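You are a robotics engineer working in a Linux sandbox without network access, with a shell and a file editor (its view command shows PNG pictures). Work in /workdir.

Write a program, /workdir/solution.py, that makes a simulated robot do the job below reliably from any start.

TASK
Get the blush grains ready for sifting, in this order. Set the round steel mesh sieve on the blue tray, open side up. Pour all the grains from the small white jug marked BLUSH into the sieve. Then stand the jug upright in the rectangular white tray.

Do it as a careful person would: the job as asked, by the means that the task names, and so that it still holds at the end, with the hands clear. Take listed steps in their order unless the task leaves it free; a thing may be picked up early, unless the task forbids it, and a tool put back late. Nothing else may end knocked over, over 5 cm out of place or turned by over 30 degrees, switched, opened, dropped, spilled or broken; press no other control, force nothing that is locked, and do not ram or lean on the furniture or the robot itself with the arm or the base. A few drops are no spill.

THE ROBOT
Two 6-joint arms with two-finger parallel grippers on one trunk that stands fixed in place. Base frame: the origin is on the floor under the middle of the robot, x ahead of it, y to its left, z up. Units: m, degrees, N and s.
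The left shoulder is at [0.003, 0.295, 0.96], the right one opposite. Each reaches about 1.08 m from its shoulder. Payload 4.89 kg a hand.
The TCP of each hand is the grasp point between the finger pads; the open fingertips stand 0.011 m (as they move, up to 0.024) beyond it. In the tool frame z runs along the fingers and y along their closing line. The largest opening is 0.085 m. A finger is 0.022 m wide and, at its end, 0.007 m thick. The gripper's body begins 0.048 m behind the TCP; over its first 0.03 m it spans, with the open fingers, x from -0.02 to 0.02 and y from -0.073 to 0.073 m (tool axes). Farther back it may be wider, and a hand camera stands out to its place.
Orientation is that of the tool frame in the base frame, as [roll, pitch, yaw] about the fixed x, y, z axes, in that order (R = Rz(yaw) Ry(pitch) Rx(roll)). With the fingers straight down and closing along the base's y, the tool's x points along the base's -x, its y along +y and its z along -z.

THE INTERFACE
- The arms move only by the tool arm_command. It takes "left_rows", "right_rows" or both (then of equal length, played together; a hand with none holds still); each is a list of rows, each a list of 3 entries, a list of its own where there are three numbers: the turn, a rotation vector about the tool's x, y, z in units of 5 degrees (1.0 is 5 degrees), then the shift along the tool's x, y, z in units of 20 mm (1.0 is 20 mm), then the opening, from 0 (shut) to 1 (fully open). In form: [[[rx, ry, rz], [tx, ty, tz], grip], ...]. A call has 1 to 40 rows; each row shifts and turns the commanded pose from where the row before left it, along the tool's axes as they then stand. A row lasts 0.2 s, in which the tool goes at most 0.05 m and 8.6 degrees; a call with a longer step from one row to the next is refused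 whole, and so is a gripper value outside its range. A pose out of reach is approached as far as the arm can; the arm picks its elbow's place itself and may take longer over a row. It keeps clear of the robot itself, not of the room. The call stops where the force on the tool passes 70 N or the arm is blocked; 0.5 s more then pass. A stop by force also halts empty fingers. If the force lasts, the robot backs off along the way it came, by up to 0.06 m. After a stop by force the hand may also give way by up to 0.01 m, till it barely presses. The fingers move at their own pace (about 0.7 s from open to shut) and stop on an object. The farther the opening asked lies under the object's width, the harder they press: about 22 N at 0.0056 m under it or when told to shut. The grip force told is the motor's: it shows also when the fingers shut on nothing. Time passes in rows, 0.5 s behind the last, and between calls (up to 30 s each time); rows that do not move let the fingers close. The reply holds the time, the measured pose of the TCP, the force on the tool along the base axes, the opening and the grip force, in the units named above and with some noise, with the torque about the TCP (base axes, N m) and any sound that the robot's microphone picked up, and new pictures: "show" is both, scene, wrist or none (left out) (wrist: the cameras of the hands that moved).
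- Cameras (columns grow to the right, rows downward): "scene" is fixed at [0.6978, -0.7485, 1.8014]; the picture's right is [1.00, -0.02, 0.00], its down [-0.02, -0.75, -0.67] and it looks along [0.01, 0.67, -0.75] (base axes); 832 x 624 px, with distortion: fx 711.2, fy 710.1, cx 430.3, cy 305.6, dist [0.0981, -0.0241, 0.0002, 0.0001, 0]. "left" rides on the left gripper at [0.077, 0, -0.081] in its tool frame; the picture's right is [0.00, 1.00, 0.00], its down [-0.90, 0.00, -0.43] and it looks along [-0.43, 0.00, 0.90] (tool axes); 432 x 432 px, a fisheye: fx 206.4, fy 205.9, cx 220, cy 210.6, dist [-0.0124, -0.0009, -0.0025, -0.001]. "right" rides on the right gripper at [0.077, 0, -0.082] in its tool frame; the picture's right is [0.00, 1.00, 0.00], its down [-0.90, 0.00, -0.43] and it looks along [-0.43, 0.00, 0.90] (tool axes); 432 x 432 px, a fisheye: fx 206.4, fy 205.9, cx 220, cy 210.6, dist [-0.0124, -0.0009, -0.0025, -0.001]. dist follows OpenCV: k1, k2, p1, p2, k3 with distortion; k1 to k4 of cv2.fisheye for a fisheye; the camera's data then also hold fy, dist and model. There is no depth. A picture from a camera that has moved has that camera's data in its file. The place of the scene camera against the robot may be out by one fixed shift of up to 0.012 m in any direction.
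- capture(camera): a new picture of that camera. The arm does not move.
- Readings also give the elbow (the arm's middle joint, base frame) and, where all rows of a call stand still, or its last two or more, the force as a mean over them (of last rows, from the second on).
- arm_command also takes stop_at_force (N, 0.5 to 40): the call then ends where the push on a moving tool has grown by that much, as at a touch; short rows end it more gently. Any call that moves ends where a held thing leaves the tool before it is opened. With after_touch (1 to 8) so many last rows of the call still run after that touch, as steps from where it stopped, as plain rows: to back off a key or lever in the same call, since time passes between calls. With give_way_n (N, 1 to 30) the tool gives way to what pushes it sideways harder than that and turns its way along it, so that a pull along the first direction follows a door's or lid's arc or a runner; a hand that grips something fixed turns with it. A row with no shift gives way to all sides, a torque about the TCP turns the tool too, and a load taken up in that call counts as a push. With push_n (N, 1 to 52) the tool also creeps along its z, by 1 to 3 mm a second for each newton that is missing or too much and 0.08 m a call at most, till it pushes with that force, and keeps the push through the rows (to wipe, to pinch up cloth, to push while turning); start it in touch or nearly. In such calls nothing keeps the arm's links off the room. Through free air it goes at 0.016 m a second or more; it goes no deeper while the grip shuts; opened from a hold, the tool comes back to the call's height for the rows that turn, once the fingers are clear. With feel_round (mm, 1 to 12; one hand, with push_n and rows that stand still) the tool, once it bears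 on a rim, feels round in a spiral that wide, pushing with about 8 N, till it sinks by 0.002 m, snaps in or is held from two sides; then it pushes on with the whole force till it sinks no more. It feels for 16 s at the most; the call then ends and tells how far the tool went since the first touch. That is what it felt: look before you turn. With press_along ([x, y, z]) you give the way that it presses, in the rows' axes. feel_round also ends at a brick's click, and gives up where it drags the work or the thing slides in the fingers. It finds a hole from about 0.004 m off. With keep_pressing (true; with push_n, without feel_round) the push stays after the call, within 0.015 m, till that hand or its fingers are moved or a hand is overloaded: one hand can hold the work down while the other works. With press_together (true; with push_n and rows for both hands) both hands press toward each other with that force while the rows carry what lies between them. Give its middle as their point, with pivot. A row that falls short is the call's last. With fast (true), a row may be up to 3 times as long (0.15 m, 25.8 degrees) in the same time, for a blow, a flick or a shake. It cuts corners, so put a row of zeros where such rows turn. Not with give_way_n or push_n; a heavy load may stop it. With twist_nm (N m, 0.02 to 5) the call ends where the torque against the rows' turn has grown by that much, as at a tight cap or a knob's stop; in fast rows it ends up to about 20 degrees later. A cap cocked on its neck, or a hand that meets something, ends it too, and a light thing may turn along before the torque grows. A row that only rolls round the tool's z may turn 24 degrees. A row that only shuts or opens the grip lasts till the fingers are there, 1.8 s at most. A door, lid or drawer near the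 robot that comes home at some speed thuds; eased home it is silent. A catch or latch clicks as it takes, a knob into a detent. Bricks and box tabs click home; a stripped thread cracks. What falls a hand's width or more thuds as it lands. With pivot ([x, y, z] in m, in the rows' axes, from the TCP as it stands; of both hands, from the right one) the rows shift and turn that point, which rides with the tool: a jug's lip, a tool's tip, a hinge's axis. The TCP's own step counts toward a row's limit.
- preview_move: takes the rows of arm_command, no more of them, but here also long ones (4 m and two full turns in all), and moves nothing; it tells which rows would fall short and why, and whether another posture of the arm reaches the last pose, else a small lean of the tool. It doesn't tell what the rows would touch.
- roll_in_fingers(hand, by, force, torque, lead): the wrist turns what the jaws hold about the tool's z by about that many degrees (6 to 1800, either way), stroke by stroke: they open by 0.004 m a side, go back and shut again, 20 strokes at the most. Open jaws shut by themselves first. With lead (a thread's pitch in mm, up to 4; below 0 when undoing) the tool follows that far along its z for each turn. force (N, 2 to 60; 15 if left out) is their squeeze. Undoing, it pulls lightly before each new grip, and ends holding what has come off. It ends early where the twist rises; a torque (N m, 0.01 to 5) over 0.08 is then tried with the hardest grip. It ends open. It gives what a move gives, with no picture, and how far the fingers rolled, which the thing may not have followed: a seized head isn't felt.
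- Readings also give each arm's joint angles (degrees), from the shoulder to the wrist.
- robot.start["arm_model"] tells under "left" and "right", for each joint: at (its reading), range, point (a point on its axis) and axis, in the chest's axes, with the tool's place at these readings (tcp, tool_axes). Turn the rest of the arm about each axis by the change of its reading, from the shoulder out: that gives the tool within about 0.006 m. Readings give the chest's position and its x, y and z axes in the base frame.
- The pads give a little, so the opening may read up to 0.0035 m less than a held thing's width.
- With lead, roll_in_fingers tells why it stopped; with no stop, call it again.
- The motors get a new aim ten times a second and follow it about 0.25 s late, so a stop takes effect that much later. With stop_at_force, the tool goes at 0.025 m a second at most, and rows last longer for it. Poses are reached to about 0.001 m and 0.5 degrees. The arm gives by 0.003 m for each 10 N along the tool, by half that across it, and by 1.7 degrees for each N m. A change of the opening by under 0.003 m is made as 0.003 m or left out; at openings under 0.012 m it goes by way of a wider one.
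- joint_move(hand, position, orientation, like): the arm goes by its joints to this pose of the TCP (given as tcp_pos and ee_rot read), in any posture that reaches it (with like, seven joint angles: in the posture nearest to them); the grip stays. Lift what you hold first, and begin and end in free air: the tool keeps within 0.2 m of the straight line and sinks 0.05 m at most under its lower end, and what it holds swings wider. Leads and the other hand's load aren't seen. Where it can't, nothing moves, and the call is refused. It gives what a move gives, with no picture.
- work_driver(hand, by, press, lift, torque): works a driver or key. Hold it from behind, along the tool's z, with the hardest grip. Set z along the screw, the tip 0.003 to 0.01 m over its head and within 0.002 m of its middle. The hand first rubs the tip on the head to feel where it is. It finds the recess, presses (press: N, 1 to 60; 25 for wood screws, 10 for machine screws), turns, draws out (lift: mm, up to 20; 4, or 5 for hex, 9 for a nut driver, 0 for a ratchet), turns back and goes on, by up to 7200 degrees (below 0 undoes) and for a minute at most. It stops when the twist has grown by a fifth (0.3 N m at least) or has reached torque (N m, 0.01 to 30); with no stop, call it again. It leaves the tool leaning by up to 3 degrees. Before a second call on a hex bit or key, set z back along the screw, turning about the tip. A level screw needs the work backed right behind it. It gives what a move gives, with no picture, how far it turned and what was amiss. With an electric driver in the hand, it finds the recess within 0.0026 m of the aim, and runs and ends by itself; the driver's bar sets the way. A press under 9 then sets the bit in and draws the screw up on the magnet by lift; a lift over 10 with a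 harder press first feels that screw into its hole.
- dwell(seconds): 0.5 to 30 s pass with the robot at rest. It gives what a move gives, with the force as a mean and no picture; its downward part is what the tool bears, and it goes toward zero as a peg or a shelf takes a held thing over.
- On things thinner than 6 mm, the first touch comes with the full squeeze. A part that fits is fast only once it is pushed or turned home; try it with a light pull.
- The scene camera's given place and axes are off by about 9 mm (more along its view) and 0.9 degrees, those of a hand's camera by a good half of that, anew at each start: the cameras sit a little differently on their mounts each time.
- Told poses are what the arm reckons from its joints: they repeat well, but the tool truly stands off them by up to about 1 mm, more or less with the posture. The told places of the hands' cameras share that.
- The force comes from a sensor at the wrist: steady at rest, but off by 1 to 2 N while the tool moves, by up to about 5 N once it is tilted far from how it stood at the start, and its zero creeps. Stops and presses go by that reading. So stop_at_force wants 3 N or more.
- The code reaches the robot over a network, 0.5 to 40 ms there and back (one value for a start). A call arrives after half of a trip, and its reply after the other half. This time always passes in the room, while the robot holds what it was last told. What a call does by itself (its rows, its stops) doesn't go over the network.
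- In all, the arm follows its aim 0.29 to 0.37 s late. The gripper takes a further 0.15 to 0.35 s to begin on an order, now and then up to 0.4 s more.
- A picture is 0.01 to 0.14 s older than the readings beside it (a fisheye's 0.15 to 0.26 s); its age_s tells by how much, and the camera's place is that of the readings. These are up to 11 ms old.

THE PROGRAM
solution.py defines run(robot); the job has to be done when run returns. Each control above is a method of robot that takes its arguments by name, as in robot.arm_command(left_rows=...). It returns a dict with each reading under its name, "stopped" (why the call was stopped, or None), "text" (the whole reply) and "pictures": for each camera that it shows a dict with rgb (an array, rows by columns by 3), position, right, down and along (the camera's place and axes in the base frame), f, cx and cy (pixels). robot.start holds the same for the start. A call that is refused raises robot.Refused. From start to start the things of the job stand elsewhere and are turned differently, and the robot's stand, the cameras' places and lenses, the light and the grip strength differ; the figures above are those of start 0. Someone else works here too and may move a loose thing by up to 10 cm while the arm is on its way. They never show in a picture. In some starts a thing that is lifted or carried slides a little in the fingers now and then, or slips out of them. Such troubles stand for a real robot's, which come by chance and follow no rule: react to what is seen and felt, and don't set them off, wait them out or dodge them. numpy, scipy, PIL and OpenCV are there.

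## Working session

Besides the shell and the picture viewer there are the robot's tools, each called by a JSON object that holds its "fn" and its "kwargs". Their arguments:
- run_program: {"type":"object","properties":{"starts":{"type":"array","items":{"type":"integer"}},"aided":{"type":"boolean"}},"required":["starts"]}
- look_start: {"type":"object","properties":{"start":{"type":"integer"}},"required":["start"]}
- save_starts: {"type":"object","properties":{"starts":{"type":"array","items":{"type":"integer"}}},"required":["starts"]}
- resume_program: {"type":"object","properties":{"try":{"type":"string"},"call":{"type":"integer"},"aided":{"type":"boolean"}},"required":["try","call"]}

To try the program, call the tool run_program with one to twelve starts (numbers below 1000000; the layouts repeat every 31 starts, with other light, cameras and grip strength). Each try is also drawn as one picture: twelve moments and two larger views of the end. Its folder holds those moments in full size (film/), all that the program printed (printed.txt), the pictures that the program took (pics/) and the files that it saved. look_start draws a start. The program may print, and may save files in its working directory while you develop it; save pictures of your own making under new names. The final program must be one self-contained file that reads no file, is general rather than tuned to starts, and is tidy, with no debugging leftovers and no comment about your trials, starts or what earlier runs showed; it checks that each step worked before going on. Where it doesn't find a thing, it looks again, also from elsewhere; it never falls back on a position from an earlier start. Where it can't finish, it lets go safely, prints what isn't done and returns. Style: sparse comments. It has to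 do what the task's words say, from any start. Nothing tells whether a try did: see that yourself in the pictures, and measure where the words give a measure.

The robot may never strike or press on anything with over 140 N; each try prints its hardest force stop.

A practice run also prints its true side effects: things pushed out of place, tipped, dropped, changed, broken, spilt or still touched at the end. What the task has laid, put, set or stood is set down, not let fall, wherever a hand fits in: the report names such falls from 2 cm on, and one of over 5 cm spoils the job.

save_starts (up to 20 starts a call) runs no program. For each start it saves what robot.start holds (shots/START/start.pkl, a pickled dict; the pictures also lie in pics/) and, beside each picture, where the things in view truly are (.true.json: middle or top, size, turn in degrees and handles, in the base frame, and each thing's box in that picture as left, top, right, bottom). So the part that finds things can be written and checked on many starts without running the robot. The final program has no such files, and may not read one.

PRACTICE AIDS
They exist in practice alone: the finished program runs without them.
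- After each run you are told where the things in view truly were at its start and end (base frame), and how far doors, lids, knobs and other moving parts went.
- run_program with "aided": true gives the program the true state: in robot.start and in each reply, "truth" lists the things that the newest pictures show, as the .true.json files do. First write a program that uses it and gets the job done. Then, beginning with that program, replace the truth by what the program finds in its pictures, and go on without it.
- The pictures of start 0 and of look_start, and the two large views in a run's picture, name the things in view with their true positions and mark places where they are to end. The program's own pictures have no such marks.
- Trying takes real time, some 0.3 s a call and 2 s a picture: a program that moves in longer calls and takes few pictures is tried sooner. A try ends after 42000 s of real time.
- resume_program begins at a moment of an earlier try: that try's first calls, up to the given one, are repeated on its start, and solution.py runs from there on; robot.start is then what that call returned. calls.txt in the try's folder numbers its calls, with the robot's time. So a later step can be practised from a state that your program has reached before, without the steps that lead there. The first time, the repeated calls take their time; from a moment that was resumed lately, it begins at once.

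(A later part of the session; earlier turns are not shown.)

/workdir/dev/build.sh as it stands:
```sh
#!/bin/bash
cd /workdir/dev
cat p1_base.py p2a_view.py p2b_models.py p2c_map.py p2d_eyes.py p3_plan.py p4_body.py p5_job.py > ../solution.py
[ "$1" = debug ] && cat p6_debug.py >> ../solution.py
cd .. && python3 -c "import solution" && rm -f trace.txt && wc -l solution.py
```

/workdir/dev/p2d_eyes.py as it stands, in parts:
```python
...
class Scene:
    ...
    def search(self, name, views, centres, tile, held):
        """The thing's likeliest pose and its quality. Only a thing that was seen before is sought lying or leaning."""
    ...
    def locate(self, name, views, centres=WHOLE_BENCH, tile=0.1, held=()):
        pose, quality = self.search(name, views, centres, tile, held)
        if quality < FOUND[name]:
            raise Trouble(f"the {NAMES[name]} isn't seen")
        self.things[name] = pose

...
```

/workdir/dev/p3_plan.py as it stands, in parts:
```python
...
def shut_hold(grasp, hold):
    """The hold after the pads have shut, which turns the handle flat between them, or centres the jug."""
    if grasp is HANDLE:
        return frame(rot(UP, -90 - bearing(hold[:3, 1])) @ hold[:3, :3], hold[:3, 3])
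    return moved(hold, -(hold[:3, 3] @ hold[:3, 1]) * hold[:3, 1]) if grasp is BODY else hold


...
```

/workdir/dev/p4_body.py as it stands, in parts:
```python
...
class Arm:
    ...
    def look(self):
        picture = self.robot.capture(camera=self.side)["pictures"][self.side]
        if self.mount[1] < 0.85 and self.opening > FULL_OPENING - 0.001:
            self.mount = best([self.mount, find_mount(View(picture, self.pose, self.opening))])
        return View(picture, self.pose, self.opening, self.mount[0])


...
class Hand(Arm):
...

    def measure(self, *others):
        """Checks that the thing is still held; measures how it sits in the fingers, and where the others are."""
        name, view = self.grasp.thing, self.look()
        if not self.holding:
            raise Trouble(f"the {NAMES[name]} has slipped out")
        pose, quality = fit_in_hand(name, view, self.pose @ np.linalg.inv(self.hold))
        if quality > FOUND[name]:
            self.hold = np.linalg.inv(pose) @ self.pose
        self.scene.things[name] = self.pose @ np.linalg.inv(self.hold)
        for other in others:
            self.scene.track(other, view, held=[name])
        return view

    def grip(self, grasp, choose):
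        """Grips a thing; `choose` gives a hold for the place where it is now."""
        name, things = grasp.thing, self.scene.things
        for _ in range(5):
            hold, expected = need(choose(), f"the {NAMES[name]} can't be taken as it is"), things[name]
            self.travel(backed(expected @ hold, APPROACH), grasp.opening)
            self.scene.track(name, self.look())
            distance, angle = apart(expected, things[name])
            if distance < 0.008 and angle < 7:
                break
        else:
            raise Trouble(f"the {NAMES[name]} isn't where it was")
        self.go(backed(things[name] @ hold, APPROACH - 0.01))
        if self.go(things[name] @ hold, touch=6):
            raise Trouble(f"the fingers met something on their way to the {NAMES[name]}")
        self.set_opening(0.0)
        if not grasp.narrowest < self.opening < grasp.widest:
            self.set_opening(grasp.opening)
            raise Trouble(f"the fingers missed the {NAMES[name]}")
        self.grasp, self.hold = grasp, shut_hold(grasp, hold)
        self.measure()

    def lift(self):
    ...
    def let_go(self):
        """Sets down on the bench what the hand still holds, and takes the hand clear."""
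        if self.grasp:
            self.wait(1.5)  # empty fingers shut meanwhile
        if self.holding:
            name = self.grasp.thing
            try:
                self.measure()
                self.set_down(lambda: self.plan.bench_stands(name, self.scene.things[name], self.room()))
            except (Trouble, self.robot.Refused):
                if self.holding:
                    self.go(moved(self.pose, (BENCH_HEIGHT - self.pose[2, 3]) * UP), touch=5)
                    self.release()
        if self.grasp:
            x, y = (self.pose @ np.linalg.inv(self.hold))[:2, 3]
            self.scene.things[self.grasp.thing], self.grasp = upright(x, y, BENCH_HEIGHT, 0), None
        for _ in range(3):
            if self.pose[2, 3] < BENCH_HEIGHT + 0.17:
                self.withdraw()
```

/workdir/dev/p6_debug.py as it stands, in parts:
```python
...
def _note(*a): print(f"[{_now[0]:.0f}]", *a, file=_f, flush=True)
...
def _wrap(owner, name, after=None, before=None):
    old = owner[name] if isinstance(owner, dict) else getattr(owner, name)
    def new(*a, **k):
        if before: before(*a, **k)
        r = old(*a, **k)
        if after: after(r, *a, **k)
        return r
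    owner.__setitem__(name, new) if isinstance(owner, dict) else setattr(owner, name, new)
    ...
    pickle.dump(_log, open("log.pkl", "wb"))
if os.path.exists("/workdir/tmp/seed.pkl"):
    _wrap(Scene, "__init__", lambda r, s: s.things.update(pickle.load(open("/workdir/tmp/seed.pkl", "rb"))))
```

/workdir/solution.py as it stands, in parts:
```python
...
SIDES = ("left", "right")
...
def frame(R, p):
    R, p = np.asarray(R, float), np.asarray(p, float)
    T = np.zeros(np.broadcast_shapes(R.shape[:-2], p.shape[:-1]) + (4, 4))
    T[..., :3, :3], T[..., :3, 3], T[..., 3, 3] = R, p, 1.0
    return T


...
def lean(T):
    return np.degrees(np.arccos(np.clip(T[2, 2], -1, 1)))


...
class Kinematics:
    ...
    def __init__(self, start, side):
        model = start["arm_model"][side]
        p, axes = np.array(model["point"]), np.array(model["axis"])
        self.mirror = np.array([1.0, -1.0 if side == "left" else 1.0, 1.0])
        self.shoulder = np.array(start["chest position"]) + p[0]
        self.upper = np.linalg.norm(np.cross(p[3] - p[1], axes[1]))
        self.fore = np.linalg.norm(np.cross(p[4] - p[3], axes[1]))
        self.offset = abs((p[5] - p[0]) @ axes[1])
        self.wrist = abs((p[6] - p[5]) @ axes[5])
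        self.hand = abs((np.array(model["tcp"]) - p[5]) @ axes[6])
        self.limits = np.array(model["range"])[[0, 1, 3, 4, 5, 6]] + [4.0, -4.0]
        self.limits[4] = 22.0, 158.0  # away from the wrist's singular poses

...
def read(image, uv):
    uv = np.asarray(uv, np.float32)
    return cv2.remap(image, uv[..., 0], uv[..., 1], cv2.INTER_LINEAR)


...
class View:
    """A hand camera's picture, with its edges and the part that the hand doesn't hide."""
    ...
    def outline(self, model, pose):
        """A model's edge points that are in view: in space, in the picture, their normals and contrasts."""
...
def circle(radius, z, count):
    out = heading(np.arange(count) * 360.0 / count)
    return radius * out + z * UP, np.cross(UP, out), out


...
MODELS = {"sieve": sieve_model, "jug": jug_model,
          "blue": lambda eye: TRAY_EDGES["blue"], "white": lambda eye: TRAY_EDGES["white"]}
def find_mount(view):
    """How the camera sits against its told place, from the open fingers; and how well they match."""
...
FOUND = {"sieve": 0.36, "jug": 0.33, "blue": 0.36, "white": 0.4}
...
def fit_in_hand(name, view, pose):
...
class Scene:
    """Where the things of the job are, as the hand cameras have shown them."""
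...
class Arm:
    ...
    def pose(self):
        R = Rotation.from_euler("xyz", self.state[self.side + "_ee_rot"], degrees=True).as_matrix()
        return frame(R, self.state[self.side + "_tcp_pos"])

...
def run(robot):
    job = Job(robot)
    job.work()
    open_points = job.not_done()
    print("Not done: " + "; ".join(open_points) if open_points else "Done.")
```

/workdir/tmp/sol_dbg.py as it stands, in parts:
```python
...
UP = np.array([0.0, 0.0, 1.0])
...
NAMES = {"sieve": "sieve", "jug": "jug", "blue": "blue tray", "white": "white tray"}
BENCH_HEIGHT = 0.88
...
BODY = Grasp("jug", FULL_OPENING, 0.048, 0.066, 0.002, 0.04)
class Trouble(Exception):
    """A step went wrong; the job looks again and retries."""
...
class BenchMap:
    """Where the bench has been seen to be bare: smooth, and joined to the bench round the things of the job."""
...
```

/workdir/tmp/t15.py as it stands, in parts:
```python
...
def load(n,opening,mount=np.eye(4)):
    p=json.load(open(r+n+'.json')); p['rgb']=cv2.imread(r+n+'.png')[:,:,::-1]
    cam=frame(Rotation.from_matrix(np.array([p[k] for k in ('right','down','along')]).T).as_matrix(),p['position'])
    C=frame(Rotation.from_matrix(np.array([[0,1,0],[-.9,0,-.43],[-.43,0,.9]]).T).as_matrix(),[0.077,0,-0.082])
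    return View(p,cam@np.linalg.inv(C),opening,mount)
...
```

```bash
cd /workdir; md5sum solution.py; ls runs/023_start1012/film; ls runs/023_start1012/pics/*.png | xargs -n1 basename | tr '\n' ' '; echo; awk '{printf "%s:%s:%s ", $1,$2,substr($4,1,3)}' runs/023_start1012/calls.txt
```

```text
bc533f0984bb8025800a9e20350736f3  solution.py
00_0s.png
01_22s.png
02_61s.png
03_83s.png
04_102s.png
05_132s.png
06_176s.png
07_206s.png
08_244s.png
09_319s.png
10_420s.png
11_484s.png
000_left.png 000_right.png 000_scene.png 004_left.png 006_left.png 009_left.png 013_right.png 016_right.png 019_right.png 023_right.png 028_right.png 036_left.png 039_left.png 042_left.png 046_right.png 049_right.png 052_right.png 056_right.png 067_left.png 070_left.png 072_left.png 076_right.png 078_right.png 081_right.png 083_right.png 088_right.png 090_right.png 092_right.png 095_right.png 097_right.png 102_right.png 104_right.png 108_right.png 110_right.png 115_right.png 117_right.png 124_right.png 128_left.png 131_left.png 133_left.png 137_right.png 139_right.png 141_right.png 145_right.png 149_right.png 155_left.png 157_left.png 159_left.png 163_right.png 165_right.png 167_right.png 171_right.png 175_right.png 177_right.png 179_right.png 186_right.png 189_left.png 194_left.png 196_left.png 198_left.png 204_left.png 207_left.png 214_left.png 217_left.png 
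1:2.9:arm 2:6.1:arm 3:6.1:cap 4:9.2:arm 5:9.2:cap 6:15.5:arm 7:15.5:cap 8:21.9:arm 9:26.4:arm 10:26.4:cap 11:29.4:arm 12:29.4:cap 13:35.8:arm 14:35.8:cap 15:56.0:arm 16:59.7:arm 17:59.7:cap 18:61.0:arm 19:64.0:arm 20:65.7:arm 21:65.7:cap 22:67.7:arm 23:69.7:dwe 24:71.5:arm 25:75.3:arm 26:79.7:arm 27:79.8:cap 28:82.5:arm 29:82.5:cap 30:88.9:arm 31:88.9:cap 32:95.2:arm 33:99.7:arm 34:99.7:cap 35:102.4:arm 36:102.4:cap 37:108.8:arm 38:108.8:cap 39:124.1:arm 40:127.8:arm 41:127.8:cap 42:129.1:arm 43:132.2:arm 44:133.8:arm 45:135.2:arm 46:137.0:arm 47:138.8:arm 48:142.6:arm 49:147.5:arm 50:147.5:cap 51:150.2:arm 52:150.2:cap 53:156.6:arm 54:156.6:cap 55:162.9:arm 56:167.3:arm 57:167.3:cap 58:170.1:arm 59:170.1:cap 60:176.5:arm 61:176.5:cap 62:181.4:arm 63:181.4:cap 64:182.8:arm 65:185.8:arm 66:187.4:arm 67:187.4:cap 68:189.8:arm 69:189.8:cap 70:193.2:arm 71:193.2:cap 72:195.6:dwe 73:195.6:cap 74:199.5:arm 75:199.5:cap 76:203.1:arm 77:204.3:arm 78:206.3:arm 79:206.3:cap 80:208.1:arm 81:208.1:cap 82:209.7:arm 83:210.9:arm 84:212.3:arm 85:212.3:cap 86:214.7:arm 87:214.7:cap 88:216.5:arm 89:217.9:arm 90:219.6:arm 91:219.6:cap 92:222.0:arm 93:222.0:cap 94:223.8:arm 95:225.9:arm 96:226.9:dwe 97:228.3:arm 98:230.1:arm 99:230.1:cap 100:232.1:arm 101:237.0:arm 102:241.4:arm 103:241.4:cap 104:244.2:arm 105:244.2:cap 106:250.5:arm 107:250.5:cap 108:256.9:arm 109:261.3:arm 110:261.3:cap 111:264.0:arm 112:264.0:cap 113:270.4:arm 114:270.4:cap 115:297.2:arm 116:302.1:arm 117:302.1:cap 118:303.4:arm 119:306.5:arm 120:308.1:arm 121:308.1:cap 122:310.2:arm 123:312.2:dwe 124:319.1:arm 125:323.5:arm 126:323.5:cap 127:326.2:arm 128:326.2:cap 129:332.6:arm 130:332.6:cap 131:339.0:arm 132:343.4:arm 133:343.4:cap 134:346.1:arm 135:346.1:cap 136:352.5:arm 137:352.5:cap 138:377.5:arm 139:382.3:arm 140:382.3:cap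 141:383.7:arm 142:386.7:arm 143:388.5:arm 144:388.5:cap 145:391.8:arm 146:391.8:cap 147:396.5:arm 148:396.6:cap 149:398.8:arm 150:401.5:arm 151:402.5:dwe 152:404.1:arm 153:405.9:arm 154:405.9:cap 155:413.2:arm 156:418.6:arm 157:418.6:cap 158:420.0:arm 159:423.0:arm 160:424.6:arm 161:424.6:cap 162:427.6:arm 163:427.7:cap 164:434.5:arm 165:434.5:cap 166:435.9:arm 167:443.5:arm 168:446.0:dwe 169:450.4:arm 170:450.4:cap 171:456.3:arm 172:461.7:arm 173:461.7:cap 174:466.5:arm 175:469.2:arm 176:470.2:dwe 177:471.8:arm 178:473.6:arm 179:473.6:cap 180:475.0:arm 181:477.8:arm 182:477.8:cap 183:484.4:arm 
```

View /workdir/runs/023_start1012/film.png

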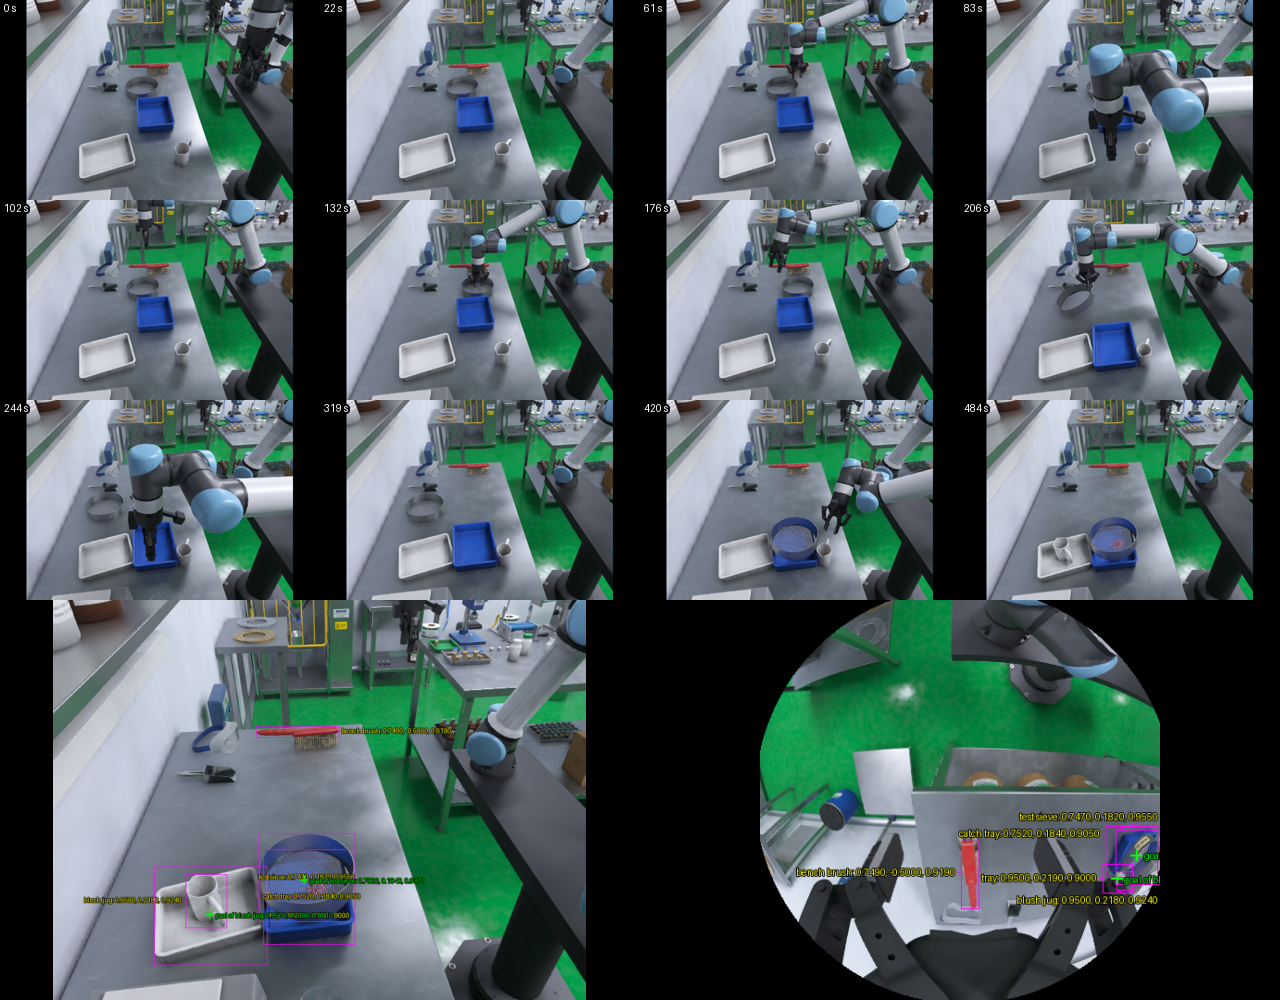

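```bash
cd /workdir; python3 - <<'E'
import cv2,numpy as np
r='/workdir/runs/023_start1012/pics/'
ns=('023_right','028_right','056_right','083_right','088_right','090_right','092_right','095_right','097_right')
ims=[]
for n in ns:
    im=cv2.imread(r+n+'.png'); cv2.putText(im,n,(4,18),0,0.6,(0,255,255),2); ims.append(im)
cv2.imwrite('/workdir/tmp/a.png',np.vstack([np.hstack(ims[i:i+3]) for i in (0,3,6)]))
E
```

```text
(no output)
```

View /workdir/tmp/a.png

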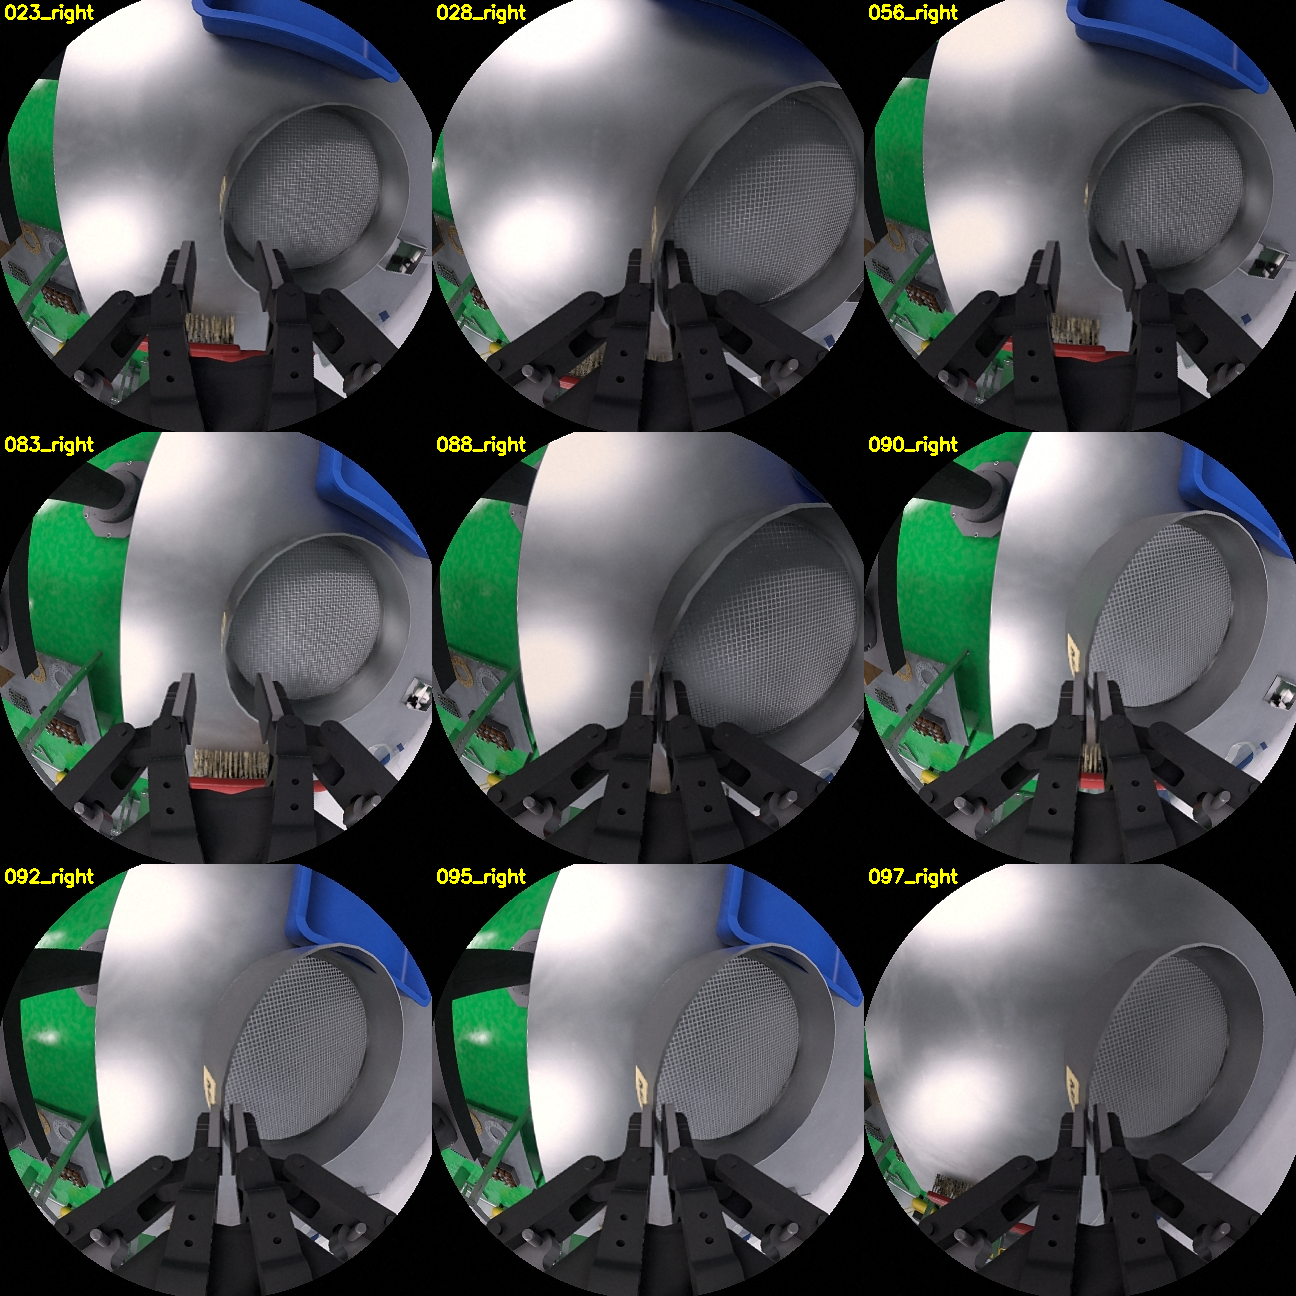

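{"fn": "save_starts", "kwargs": {"starts": [1012]}}

```text
shots/1012: start.pkl, pics/000_scene.true.json, pics/000_right.true.json, pics/000_left.true.json
```

```bash
cd /workdir; python3 - <<'E'
import re,glob,collections,numpy as np
Q=collections.defaultdict(list)
for f in sorted(glob.glob('runs/01[3-9]*/trace.txt')+glob.glob('runs/02[01]*/trace.txt')):
    g='?'
    for l in open(f):
        m=re.search(r'take \w+ (\w+)(0\.\d+)',l)
        if m: g=m[1]+m[2]
        m=re.search(r'in hand (\w+) q ([\d.]+) moved \[([\d.]+), ([\d.]+)\].*lean (\d+)',l)
        if m: Q[g].append((float(m[2]),float(m[3]),float(m[4]),f.split('/')[1],l.strip()[:20]))
for g,v in Q.items():
    q=np.array([a[:3] for a in v]); print(g,len(v),'q pct',np.percentile(q[:,0],[0,2,10,50]).round(2),'moved',np.percentile(q[:,2],[50,90,98,100]).round(1))
    print('   ',sorted(v)[:4])
E
grep -h "set_down.*open\|release" runs/01[3-8]*/trace.txt | awk '{print $NF}' | sort -n | uniq -c | tr '\n' ' '
```

```text
sieve0.08 174 q pct [0.21 0.31 0.48 0.59] moved [ 2.   6.6 11.  12.7]
    [(0.21, 0.017, 11.245, '016_start106', '[88]   #11 in hand s'), (0.22, 0.006, 8.984, '016_start106', '[95]   #12 in hand s'), (0.27, 0.016, 11.108, '016_start106', '[97]   #13 in hand s'), (0.29, 0.016, 11.156, '016_start106', '[101]   #14 in hand ')]
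jug0.125 298 q pct [0.09 0.19 0.57 0.75] moved [ 1.   4.   6.9 22.2]
    [(0.09, 0.03, 22.154, '015_start95', '[137]   #19 in hand '), (0.17, 0.003, 1.707, '014_start85', '[168]   #21 in hand '), (0.17, 0.003, 2.029, '014_start85', '[163]   #19 in hand '), (0.17, 0.003, 2.155, '014_start85', '[170]   #22 in hand ')]
jug0.04 82 q pct [0.1  0.2  0.32 0.52] moved [ 1.7  7.3 14.2 18.4]
    [(0.1, 0.006, 7.369, '017_start110', '[257]   #29 in hand '), (0.15, 0.013, 4.348, '015_start94', '[258]   #31 in hand '), (0.23, 0.022, 18.364, '016_start110', '[319]   #40 in hand '), (0.27, 0.007, 4.289, '014_start82', '[253]   #32 in hand ')]
      1 0.0       6 0.0026      15 0.0027      16 0.0028      16 0.0029       2 0.003       1 0.0031       3 0.0032       4 0.0036       1 0.004       3 0.0041       2 0.0043       2 0.0044       3 0.0046       1 0.0047       4 0.0048       2 0.0049       4 0.0051       1 0.0052       1 0.0053       2 0.0055       6 0.0056       2 0.0057       2 0.0059       2 0.006       2 0.0061       2 0.0112      33 0.0115      39 0.0116      10 0.0117       2 0.0118       4 0.012       2 0.0406       1 0.0456       1 0.0559       4 0.056       2 0.0561       2 0.0563       9 0.0564       1 0.0565       4 0.0566       5 0.0567       3 0.0568       1 0.0572       1 0.0585       7 0.0588       1 0.0593       3 0.0597 
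```

```bash
cd /workdir; grep -n "in hand sieve" runs/01[3-8]*/trace.txt | awk '{ if ($8<0.46) print }' | cut -c1-200; echo; sed -n 1,30p runs/016_start106/trace.txt | cut -c1-170; echo; grep -B3 -A3 "in hand jug q 0.\(0\|1\)" runs/015_start95/trace.txt runs/014_start85/trace.txt | cut -c1-200
cat > dev/offline.py <<'E'
import sys,json,cv2,pickle,glob,time,numpy as np
sys.path.insert(0,'/workdir')
from solution import *
def cam_of(p): return frame(Rotation.from_matrix(np.array([p[k] for k in ('right','down','along')]).T).as_matrix(),p['position'])
class Try:
    def __init__(s,run):
        s.dir=f'/workdir/runs/{run}/pics/'; s.start=pickle.load(open(f'/workdir/shots/{run.split("start")[1]}/start.pkl','rb')); s.C={}; s.M={}
        for side in SIDES:
            T=frame(Rotation.from_euler('xyz',s.start[side+'_ee_rot'],degrees=True).as_matrix(),s.start[side+'_tcp_pos'])
            s.C[side]=np.linalg.inv(T)@cam_of(json.load(open(s.dir+f'000_{side}.json'))); s.M[side]=np.eye(4)
            s.M[side]=find_mount(s.view(f'000_{side}',0.085))[0]
    def view(s,n,opening=0.085):
        p=json.load(open(s.dir+n+'.json')); p['rgb']=cv2.imread(s.dir+n+'.png')[:,:,::-1]; side=n[4:]
        return View(p,cam_of(p)@np.linalg.inv(s.C[side]),opening,s.M[side])
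def drawn(v,items,label=''):
    im=np.ascontiguousarray(v.rgb[:,:,::-1].astype(np.uint8))
    for n,P,col in items:
        for u in v.outline(MODELS[n],P)[1]: cv2.circle(im,tuple(np.round(u).astype(int).tolist()),1,col,-1)
    cv2.putText(im,label,(4,16),0,0.5,(0,255,255),1); return im
E
cat > tmp/t16.py <<'E'
exec(open('/workdir/dev/offline.py').read())
t=Try('023_start1012')
grid=[np.array([x,y,0]) for x in np.arange(.6,.95,.05) for y in np.arange(-.4,-.1,.05)]
for n in ('023_right','056_right','083_right'):
    v=t.view(n,0.036); P,q=Scene().search('sieve',[v],grid,0.05,()); print(n,P[:3,3].round(3),round(q,2),'tool',v.tool[:3,3].round(3))
v=t.view('088_right',0.004); P,q=fit_in_hand('sieve',v,P); hold=np.linalg.inv(P)@v.tool; print('088',round(q,2),hold[:3,3].round(3),lean(P))
for n in ('090_right','092_right','095_right','097_right'):
    v=t.view(n,0.006); P,q=fit_in_hand('sieve',v,v.tool@np.linalg.inv(hold)); print(n,round(q,2),P[:3,3].round(3),round(lean(P)),'tool',v.tool[:3,3].round(3))
    if q>FOUND['sieve']: hold=np.linalg.inv(P)@v.tool
E
python3 tmp/t16.py
```

```text
[0] SURVEY cpu 0
[36]   #5 search sieve x6 q 0.63 at [0.69, -0.206, 0.88] lean 0 | err [-0.0, 0.0, -0.0] yaw 0 truelean 0
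[36]   #5 search jug x6 q 0.64 at [0.627, 0.298, 0.88] lean 0 | err [-2.0, -1.0, -0.0] yaw 1 truelean 0
[36]   #5 search blue x6 q 0.67 at [0.595, 0.094, 0.88] lean 0 | err [-2.0, -1.0, -0.0] yaw -0 truelean 0
[36]   #5 search white x6 q 0.57 at [0.892, 0.164, 0.88] lean 0 | err [1.0, -1.0, -0.0] yaw 0 truelean 0
[49] take right sieve0.08 open 0.0852
[60]   #6 search sieve x1 q 0.59 at [0.669, -0.159, 0.88] lean 0 | err [-0.0, -0.0, 0.0] yaw 0 truelean 0
[67]   #7 search sieve x1 q 0.62 at [0.668, -0.159, 0.88] lean 0 | err [-1.0, 0.0, 0.0] yaw 0 truelean 0
[73]   #8 in hand sieve q 0.52 moved [0.016, 8.418] at [0.675, -0.173, 0.878] lean 2 | err [5.0, -2.0, -2.0] yaw 0 truelean 0
[75]   #9 in hand sieve q 0.61 moved [0.004, 1.677] at [0.672, -0.17, 0.958] lean 2 | err [2.0, 1.0, -0.0] yaw 0 truelean 1
[75] set_down right  open 0.0027
[78] DROP ['sieve', 1, 0.85] [0.516, 0.013, 0.992]
[83] TROUBLE dropped for a test
[83] let_go left  open 0.0852
[83] let_go right  open 0.0032
[85]   #10 in hand sieve q 0.60 moved [0.018, 4.996] at [0.608, 0.041, 0.937] lean 5 | err [2.0, -0.0, 7.0] yaw 0 truelean 0
[85] set_down right  open 0.0032
[88]   #11 in hand sieve q 0.21 moved [0.017, 11.245] at [0.682, -0.191, 0.944] lean 11 | err [8.0, 0.0, 24.0] yaw 0 truelean 14 BAD
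[93] STOP stopped in row 5 (right hand): the force on the tool changed by as much as was asked; the 
[95]   #12 in hand sieve q 0.22 moved [0.006, 8.984] at [0.683, -0.18, 0.964] lean 7 | err [11.0, 10.0, 53.0] yaw 0 truelean 19 BAD
[95]   lowered False [1.0, 0.0, 79.0] F [-0.2, 0.3, -4.3]
[97]   #13 in hand sieve q 0.27 moved [0.016, 11.108] at [0.681, -0.19, 0.906] lean 11 | err [4.0, -1.0, 13.0] yaw 0 truelean 7 BAD
[100] STOP stopped in row 5 (right hand): the force on the tool changed by as much as was asked; the 
[101]   #14 in hand sieve q 0.29 moved [0.016, 11.156] at [0.681, -0.19, 0.906] lean 11 | err [4.0, -0.0, 15.0] yaw 0 truelean 7 BAD
[101]   lowered False [0.0, -0.0, 40.0] F [-0.2, 0.3, -3.5]
[103]   #15 in hand sieve q 0.50 moved [0.024, 9.876] at [0.676, -0.188, 0.898] lean 10 | err [2.0, -1.0, 7.0] yaw 0 truelean 6
[106] STOP stopped in row 7 (right hand): the force on the tool changed by as much as was asked; the 
[108]   #16 in hand sieve q 0.66 moved [0.002, 0.553] at [0.674, -0.188, 0.897] lean 10 | err [-0.0, -1.0, 6.0] yaw 0 truelean 6
[108]   lowered False [1.0, 1.0, 34.0] F [-1.1, 0.7, -2.9]
[110]   #17 in hand sieve q 0.33 moved [0.016, 10.848] at [0.667, -0.195, 0.907] lean 11 | err [-0.0, -2.0, 13.0] yaw 0 truelean 8 BAD

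runs/015_start95/trace.txt-[121] pour left  open 0.0117
runs/015_start95/trace.txt-[137] TROUBLE the left arm fell short by 0.020 m and 0 degrees
runs/015_start95/trace.txt-[137] let_go left  open 0.0406
runs/015_start95/trace.txt:[137]   #19 in hand jug q 0.09 moved [0.03, 22.154] at [0.822, 0.307, 1.038] lean 96 | err [-62.0, 3.0, 150.0] yaw -23 truelean 88 BAD
runs/015_start95/trace.txt-[137] set_down left  open 0.0406
runs/015_start95/trace.txt-[137] TROUBLE no way is free to set the jug down
runs/015_start95/trace.txt-[144] STOP stopped in row 7 (left hand): the force on the tool changed by as much as was asked; the c
--
runs/014_start85/trace.txt-[143] STOP stopped in row 6 (left hand): the force on the tool changed by as much as was asked; the c
runs/014_start85/trace.txt-[145]   #18 in hand jug q 0.22 moved [0.004, 9.357] at [0.818, 0.155, 0.961] lean 9 | err [3.0, -1.0, 34.0] yaw -3 truelean 1 BAD
runs/014_start85/trace.txt-[145]   lowered False [0.0, 1.0, 79.0] F [0.2, 1.8, 0.7]
runs/014_start85/trace.txt:[163]   #19 in hand jug q 0.17 moved [0.003, 2.029] at [0.787, 0.153, 0.918] lean 2 | err [4.0, -4.0, 35.0] yaw -2 truelean 0 BAD
runs/014_start85/trace.txt-[165] STOP stopped in row 3 (left hand): the force on the tool changed by as much as was asked; the c
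runs/014_start85/trace.txt:[166]   #20 in hand jug q 0.17 moved [0.003, 2.199] at [0.787, 0.152, 0.918] lean 2 | err [3.0, -4.0, 34.0] yaw -2 truelean 1 BAD
runs/014_start85/trace.txt-[166]   lowered False [-0.0, -1.0, 40.0] F [-1.6, 0.8, 0.6]
runs/014_start85/trace.txt:[168]   #21 in hand jug q 0.17 moved [0.003, 1.707] at [0.787, 0.153, 0.919] lean 2 | err [4.0, -4.0, 35.0] yaw -2 truelean 0 BAD
runs/014_start85/trace.txt-[169] STOP stopped in row 3 (left hand): the force on the tool changed by as much as was asked; the c
runs/014_start85/trace.txt:[170]   #22 in hand jug q 0.17 moved [0.003, 2.155] at [0.787, 0.152, 0.917] lean 3 | err [3.0, -4.0, 33.0] yaw -2 truelean 1 BAD
runs/014_start85/trace.txt-[170]   lowered False [0.0, -1.0, 39.0] F [-1.0, 1.0, 1.2]
runs/014_start85/trace.txt:[172]   #23 in hand jug q 0.18 moved [0.003, 7.12] at [0.789, 0.154, 0.92] lean 7 | err [-2.0, 0.0, 32.0] yaw -0 truelean 2 BAD
runs/014_start85/trace.txt-[174] STOP stopped in row 4 (left hand): the force on the tool changed by as much as was asked; the c
runs/014_start85/trace.txt:[175]   #24 in hand jug q 0.19 moved [0.003, 1.85] at [0.787, 0.153, 0.919] lean 2 | err [2.0, -4.0, 33.0] yaw -2 truelean 3 BAD
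runs/014_start85/trace.txt-[175]   lowered False [0.0, 0.0, 41.0] F [-1.1, 0.7, 1.4]
runs/014_start85/trace.txt-[175] TROUBLE the jug doesn't come to rest in its place
runs/014_start85/trace.txt-[176] STOP stopped in row 2 (left hand): the force on the tool changed by as much as was asked; the c
023_right [ 0.801 -0.275  0.88 ] 0.72 tool [ 0.705 -0.293  0.988]
056_right [ 0.794 -0.268  0.88 ] 0.69 tool [ 0.699 -0.286  0.989]
083_right [ 0.704 -0.271  0.88 ] 0.67 tool [ 0.608 -0.294  0.989]
088 0.53 [-0.095 -0.023  0.041] 0.9070096326808724
090_right 0.25 [ 0.689 -0.251  0.94 ] 10 tool [ 0.608 -0.294  0.999]
092_right 0.2 [ 0.728 -0.016  0.939] 8 tool [ 0.645 -0.058  0.996]
095_right 0.23 [ 0.728 -0.017  0.939] 9 tool [ 0.645 -0.058  0.996]
097_right 0.26 [ 0.957 -0.144  0.958] 19 tool [ 0.866 -0.168  1.001]
```

```bash
cd /workdir; python3 - <<'E'
import re,glob,collections,pickle,numpy as np
Q=collections.defaultdict(list)
for f in sorted(glob.glob('runs/01[1-9]*/trace.txt')):
    g='?'
    for l in open(f):
        m=re.search(r'take \w+ (\w+)(0\.\d+)',l)
        if m: g=m[1]+m[2]
        m=re.search(r'in hand (\w+) q ([\d.]+)',l)
        if m: Q[g].append((float(m[2]),f.split('/')[1][:12],'BAD' in l))
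for g in ('sieve0.08','jug0.125'):
    print(g,len(Q[g]),[(q,r) for q,r,b in sorted(Q[g])[:24] if not b])
S=collections.defaultdict(list)
for f in sorted(glob.glob('runs/01[3-9]*/log.pkl')):
    first=None
    for k,l in enumerate(pickle.load(open(f,'rb'))):
        if not l['grasp']: first=None; continue
        if first is None: first=l['hold']; continue
        S[l['grasp'][0]+str(l['grasp'][-1])].append((round(float(np.linalg.norm(l['hold'][:3,3]-first[:3,3]))*1000,1),round(float(l['hold'][2,3]-first[2,3])*1000,1),f.split('/')[1],k))
for g,v in S.items(): print(g,len(v),np.percentile([a[0] for a in v],[50,90,98]).round(1),sorted(v)[-8:])
E
```

```text
sieve0.08 206 [(0.4, '013_start62'), (0.43, '014_start89'), (0.44, '017_start117'), (0.45, '013_start66'), (0.46, '017_start112'), (0.46, '018_start112'), (0.47, '011_start1'), (0.47, '012_start29'), (0.47, '013_start76'), (0.47, '014_start85'), (0.48, '011_start10'), (0.48, '013_start76'), (0.48, '016_start104'), (0.48, '016_start109'), (0.48, '017_start112'), (0.48, '017_start117'), (0.49, '011_start1'), (0.49, '013_start78'), (0.49, '017_start108')]
jug0.125 343 [(0.4, '014_start84'), (0.43, '013_start80'), (0.46, '013_start66'), (0.47, '012_start7'), (0.47, '017_start115'), (0.48, '015_start94'), (0.49, '014_start85'), (0.49, '016_start111'), (0.51, '011_start1'), (0.51, '014_start84'), (0.51, '018_start115'), (0.52, '013_start71'), (0.52, '013_start78')]
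sieve0.08 113 [ 3.8  7.2 13.1] [(8.4, 8.2, '016_start106', 11), (8.4, 8.2, '016_start106', 12), (8.4, 8.2, '016_start106', 13), (8.4, 8.2, '016_start106', 14), (8.4, 8.2, '016_start106', 15), (14.6, 14.1, '016_start106', 16), (14.9, 14.7, '016_start106', 17), (14.9, 14.7, '016_start106', 18)]
jug0.125 220 [1.4 2.9 9.9] [(5.6, 5.5, '015_start90', 13), (6.6, -0.5, '014_start86', 26), (8.7, -1.7, '014_start86', 27), (10.6, 8.9, '014_start84', 22), (16.4, 16.1, '013_start71', 14), (19.1, 18.7, '013_start71', 17), (19.3, 18.8, '013_start71', 15), (19.4, 18.9, '013_start71', 16)]
jug0.04 45 [2.3 5.9 7.5] [(5.5, 5.3, '014_start82', 31), (5.7, 3.2, '015_start97', 23), (5.8, 5.8, '017_start110', 31), (5.9, 3.6, '015_start97', 22), (6.3, 3.9, '015_start90', 23), (6.4, 5.7, '017_start110', 35), (6.8, 4.2, '017_start117', 22), (13.0, 11.0, '017_start110', 36)]
```

```bash
cd /workdir; python3 - <<'E'
import re,glob,collections,numpy as np
Q=collections.defaultdict(list)
for f in sorted(glob.glob('runs/01[1-9]*/trace.txt')):
    g='?'; ph=''; n=0
    for l in open(f):
        m=re.search(r'take \w+ (\w+)(0\.\d+)',l)
        if m: g=m[1]+m[2]; ph='take'; n=0
        m=re.search(r'\] (pour|set_down|let_go)',l)
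        if m: ph=m[1]; n=0
        m=re.search(r'in hand (\w+) q ([\d.]+)',l)
        if m and 'BAD' not in l: Q[g,ph,min(n,1)].append(float(m[2])); n+=1
for k,v in sorted(Q.items()): print(k,len(v),sorted(v)[:6],np.median(v))
E
```

```text
('jug0.04', 'set_down', 0) 22 [0.25, 0.26, 0.31, 0.31, 0.32, 0.32] 0.515
('jug0.04', 'take', 0) 25 [0.32, 0.35, 0.37, 0.38, 0.41, 0.44] 0.5
('jug0.04', 'take', 1) 23 [0.35, 0.38, 0.44, 0.45, 0.45, 0.45] 0.54
('jug0.125', 'let_go', 0) 2 [0.4, 0.73] 0.565
('jug0.125', 'pour', 0) 57 [0.59, 0.61, 0.65, 0.66, 0.69, 0.69] 0.74
('jug0.125', 'pour', 1) 53 [0.61, 0.66, 0.69, 0.69, 0.7, 0.7] 0.74
('jug0.125', 'set_down', 0) 53 [0.47, 0.48, 0.49, 0.51, 0.52, 0.52] 0.64
('jug0.125', 'set_down', 1) 1 [0.6] 0.6
('jug0.125', 'take', 0) 87 [0.43, 0.46, 0.47, 0.49, 0.51, 0.51] 0.8
('jug0.125', 'take', 1) 79 [0.62, 0.63, 0.64, 0.64, 0.64, 0.64] 0.78
('sieve0.08', 'let_go', 0) 2 [0.6, 0.72] 0.6599999999999999
('sieve0.08', 'set_down', 0) 60 [0.47, 0.48, 0.5, 0.51, 0.53, 0.54] 0.63
('sieve0.08', 'set_down', 1) 5 [0.55, 0.57, 0.62, 0.66, 0.66] 0.62
('sieve0.08', 'take', 0) 72 [0.4, 0.43, 0.44, 0.45, 0.46, 0.46] 0.53
('sieve0.08', 'take', 1) 61 [0.51, 0.52, 0.52, 0.52, 0.53, 0.53] 0.61
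```

```bash
cd /workdir; python3 - <<'E'
def sub(p,*pairs):
    p='dev/'+p; s=open(p).read()
    for a,b in pairs:
        assert s.count(a)==1,(p,a)
        s=s.replace(a,b)
    open(p,'w').write(s)
sub('p4_body.py',
('''    def measure(self, *others):
        """Checks that the thing is still held; measures how it sits in the fingers, and where the others are."""
        name, view = self.grasp.thing, self.look()
        if not self.holding:
            raise Trouble(f"the {NAMES[name]} has slipped out")
        pose, quality = fit_in_hand(name, view, self.pose @ np.linalg.inv(self.hold))
        if quality > FOUND[name]:
            self.hold = np.linalg.inv(pose) @ self.pose
        self.scene.things[name] = self.pose @ np.linalg.inv(self.hold)
        for other in others:
''','''    def refit(self, view):
        """Measures how the held thing sits in the fingers. Tells whether it was seen about as it was taken."""
        name = self.grasp.thing
        pose, quality = fit_in_hand(name, view, self.pose @ np.linalg.inv(self.hold))
        if quality > FOUND[name]:
            self.hold = np.linalg.inv(pose) @ self.pose
        self.scene.things[name] = self.pose @ np.linalg.inv(self.hold)
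        return quality > FOUND[name]

    def measure(self, *others):
        """Checks that the thing is still well held, and looks where the others are."""
        name, view = self.grasp.thing, self.look()
        if not self.holding:
            raise Trouble(f"the {NAMES[name]} has slipped out")
        if not self.refit(view) and self.grasp is not BODY:  # held across, the jug is mostly hidden
            raise Trouble(f"the {NAMES[name]} has slid far in the fingers")
        for other in others:
'''),
('''        self.grasp, self.hold = grasp, shut_hold(grasp, hold)
        self.measure()
''','''        self.grasp, self.hold = grasp, shut_hold(grasp, hold)
        self.refit(self.look())
'''),
('''(BENCH_HEIGHT - self.pose[2, 3]) * UP), touch=5)''','''(BENCH_HEIGHT - self.pose[2, 3]) * UP), touch=12)'''))
s=open('dev/p6_debug.py').read()
s=s[:s.index('if os.path.exists("/workdir/tmp/seed.pkl")')]+'''if os.path.exists("/workdir/tmp/seed.pkl"):
    _seed = pickle.load(open("/workdir/tmp/seed.pkl", "rb"))
    def _seeded(r, j, robot):
        j.scene.things.update(_seed["things"])
        if "hold" in _seed:
            j.scene.map = BenchMap.__new__(BenchMap); j.scene.map.__dict__.update(_seed["map"]); j.scene.front = j.scene.map.front
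            h = j.hands[SIDES.index(_seed["side"])]; h.grasp, h.hold, h.aim, h.mount = globals()[_seed["grasp"]], _seed["hold"], 0.0, (_seed["mount"], 0.8)
            nxt = j.next_step; todo = [h.measure]
            j.next_step = lambda: todo.pop() if todo else nxt()
    _wrap(Job, "__init__", _seeded)
_wrap(Hand, "release", before=lambda h: _note("  at", h.pose[:3, 3].round(3).tolist(), h.state[h.side + "_force"], {k: (t["centre"], t["tilt"]) for k, t in _T.items() if "sieve" in k or "jug" in k}))
'''
open('dev/p6_debug.py','w').write(s)
E
dev/build.sh; cat > tmp/t17.py <<'E'
exec(open('/workdir/dev/offline.py').read())
t=Try('023_start1012')
views=[t.view(n) for n in ('067_left','070_left','072_left','076_right','078_right','081_right')]
sc=Scene()
for n in NAMES: sc.locate(n,views); print(n,sc.things[n][:3,3].round(3))
m=BenchMap(views,sc.things)
v=t.view('088_right',0.004); P,q=fit_in_hand('sieve',v,sc.things['sieve']); hold=np.linalg.inv(P)@v.tool; print(q,hold[:3,3])
pickle.dump(dict(things=sc.things,map=m.__dict__,side='right',grasp='WALL',hold=hold,mount=t.M['right']),open('/workdir/tmp/seed.pkl','wb'))
E
python3 tmp/t17.py; dev/build.sh debug
```

```text
1412 solution.py
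sieve [ 0.705 -0.27   0.88 ]
jug [0.634 0.259 0.88 ]
blue [ 0.736 -0.025  0.88 ]
white [0.944 0.219 0.88 ]
0.5298372632758187 [-0.0973229  -0.02218848  0.04380933]
1502 solution.py
```

{"fn": "resume_program", "kwargs": {"try": "023_start1012", "call": 68, "aided": true}}

```text
start 1012: the program ran to its end; ended at 403 s after 84 calls; force stops 0; side effects: none; picture: runs/025_start1012/film.png
truly, at the start (base frame, m): test sieve middle [0.801, -0.274, 0.905], turned -75.0 degrees; catch tray middle [0.736, -0.025, 0.905], turned 92.0 degrees; blush jug middle [0.623, 0.241, 0.92], turned 51.0 degrees; tray middle [0.944, 0.219, 0.9], turned 14.0 degrees
truly, at the end (base frame, m): test sieve middle [0.733, -0.026, 0.955], turned -61.0 degrees; catch tray middle [0.736, -0.025, 0.905], turned 92.0 degrees; blush jug middle [0.942, 0.219, 0.924], turned -19.0 degrees; tray middle [0.944, 0.219, 0.9], turned 14.0 degrees; weighing dish middle [0.62, 0.66, 0.89], turned 180.0 degrees; bench brush middle [0.749, -0.5, 0.919], turned -175.0 degrees
truly, parts that move: stirrer plate stir dial turns from 0 (shut) to 180 (open) degrees: 0 at the start, 0 to 0 on the way, 0 at the end; stirrer plate heat dial turns from 270 (shut) to 0 (open) degrees: 270 at the start, 270 to 270 on the way, 270 at the end; lab balance side door slides from 0 (shut) to 108 (open) mm: 0 at the start, 0 to 0 on the way, 0 at the end
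Trouble: the sieve has slid far in the fingers
Done.
```

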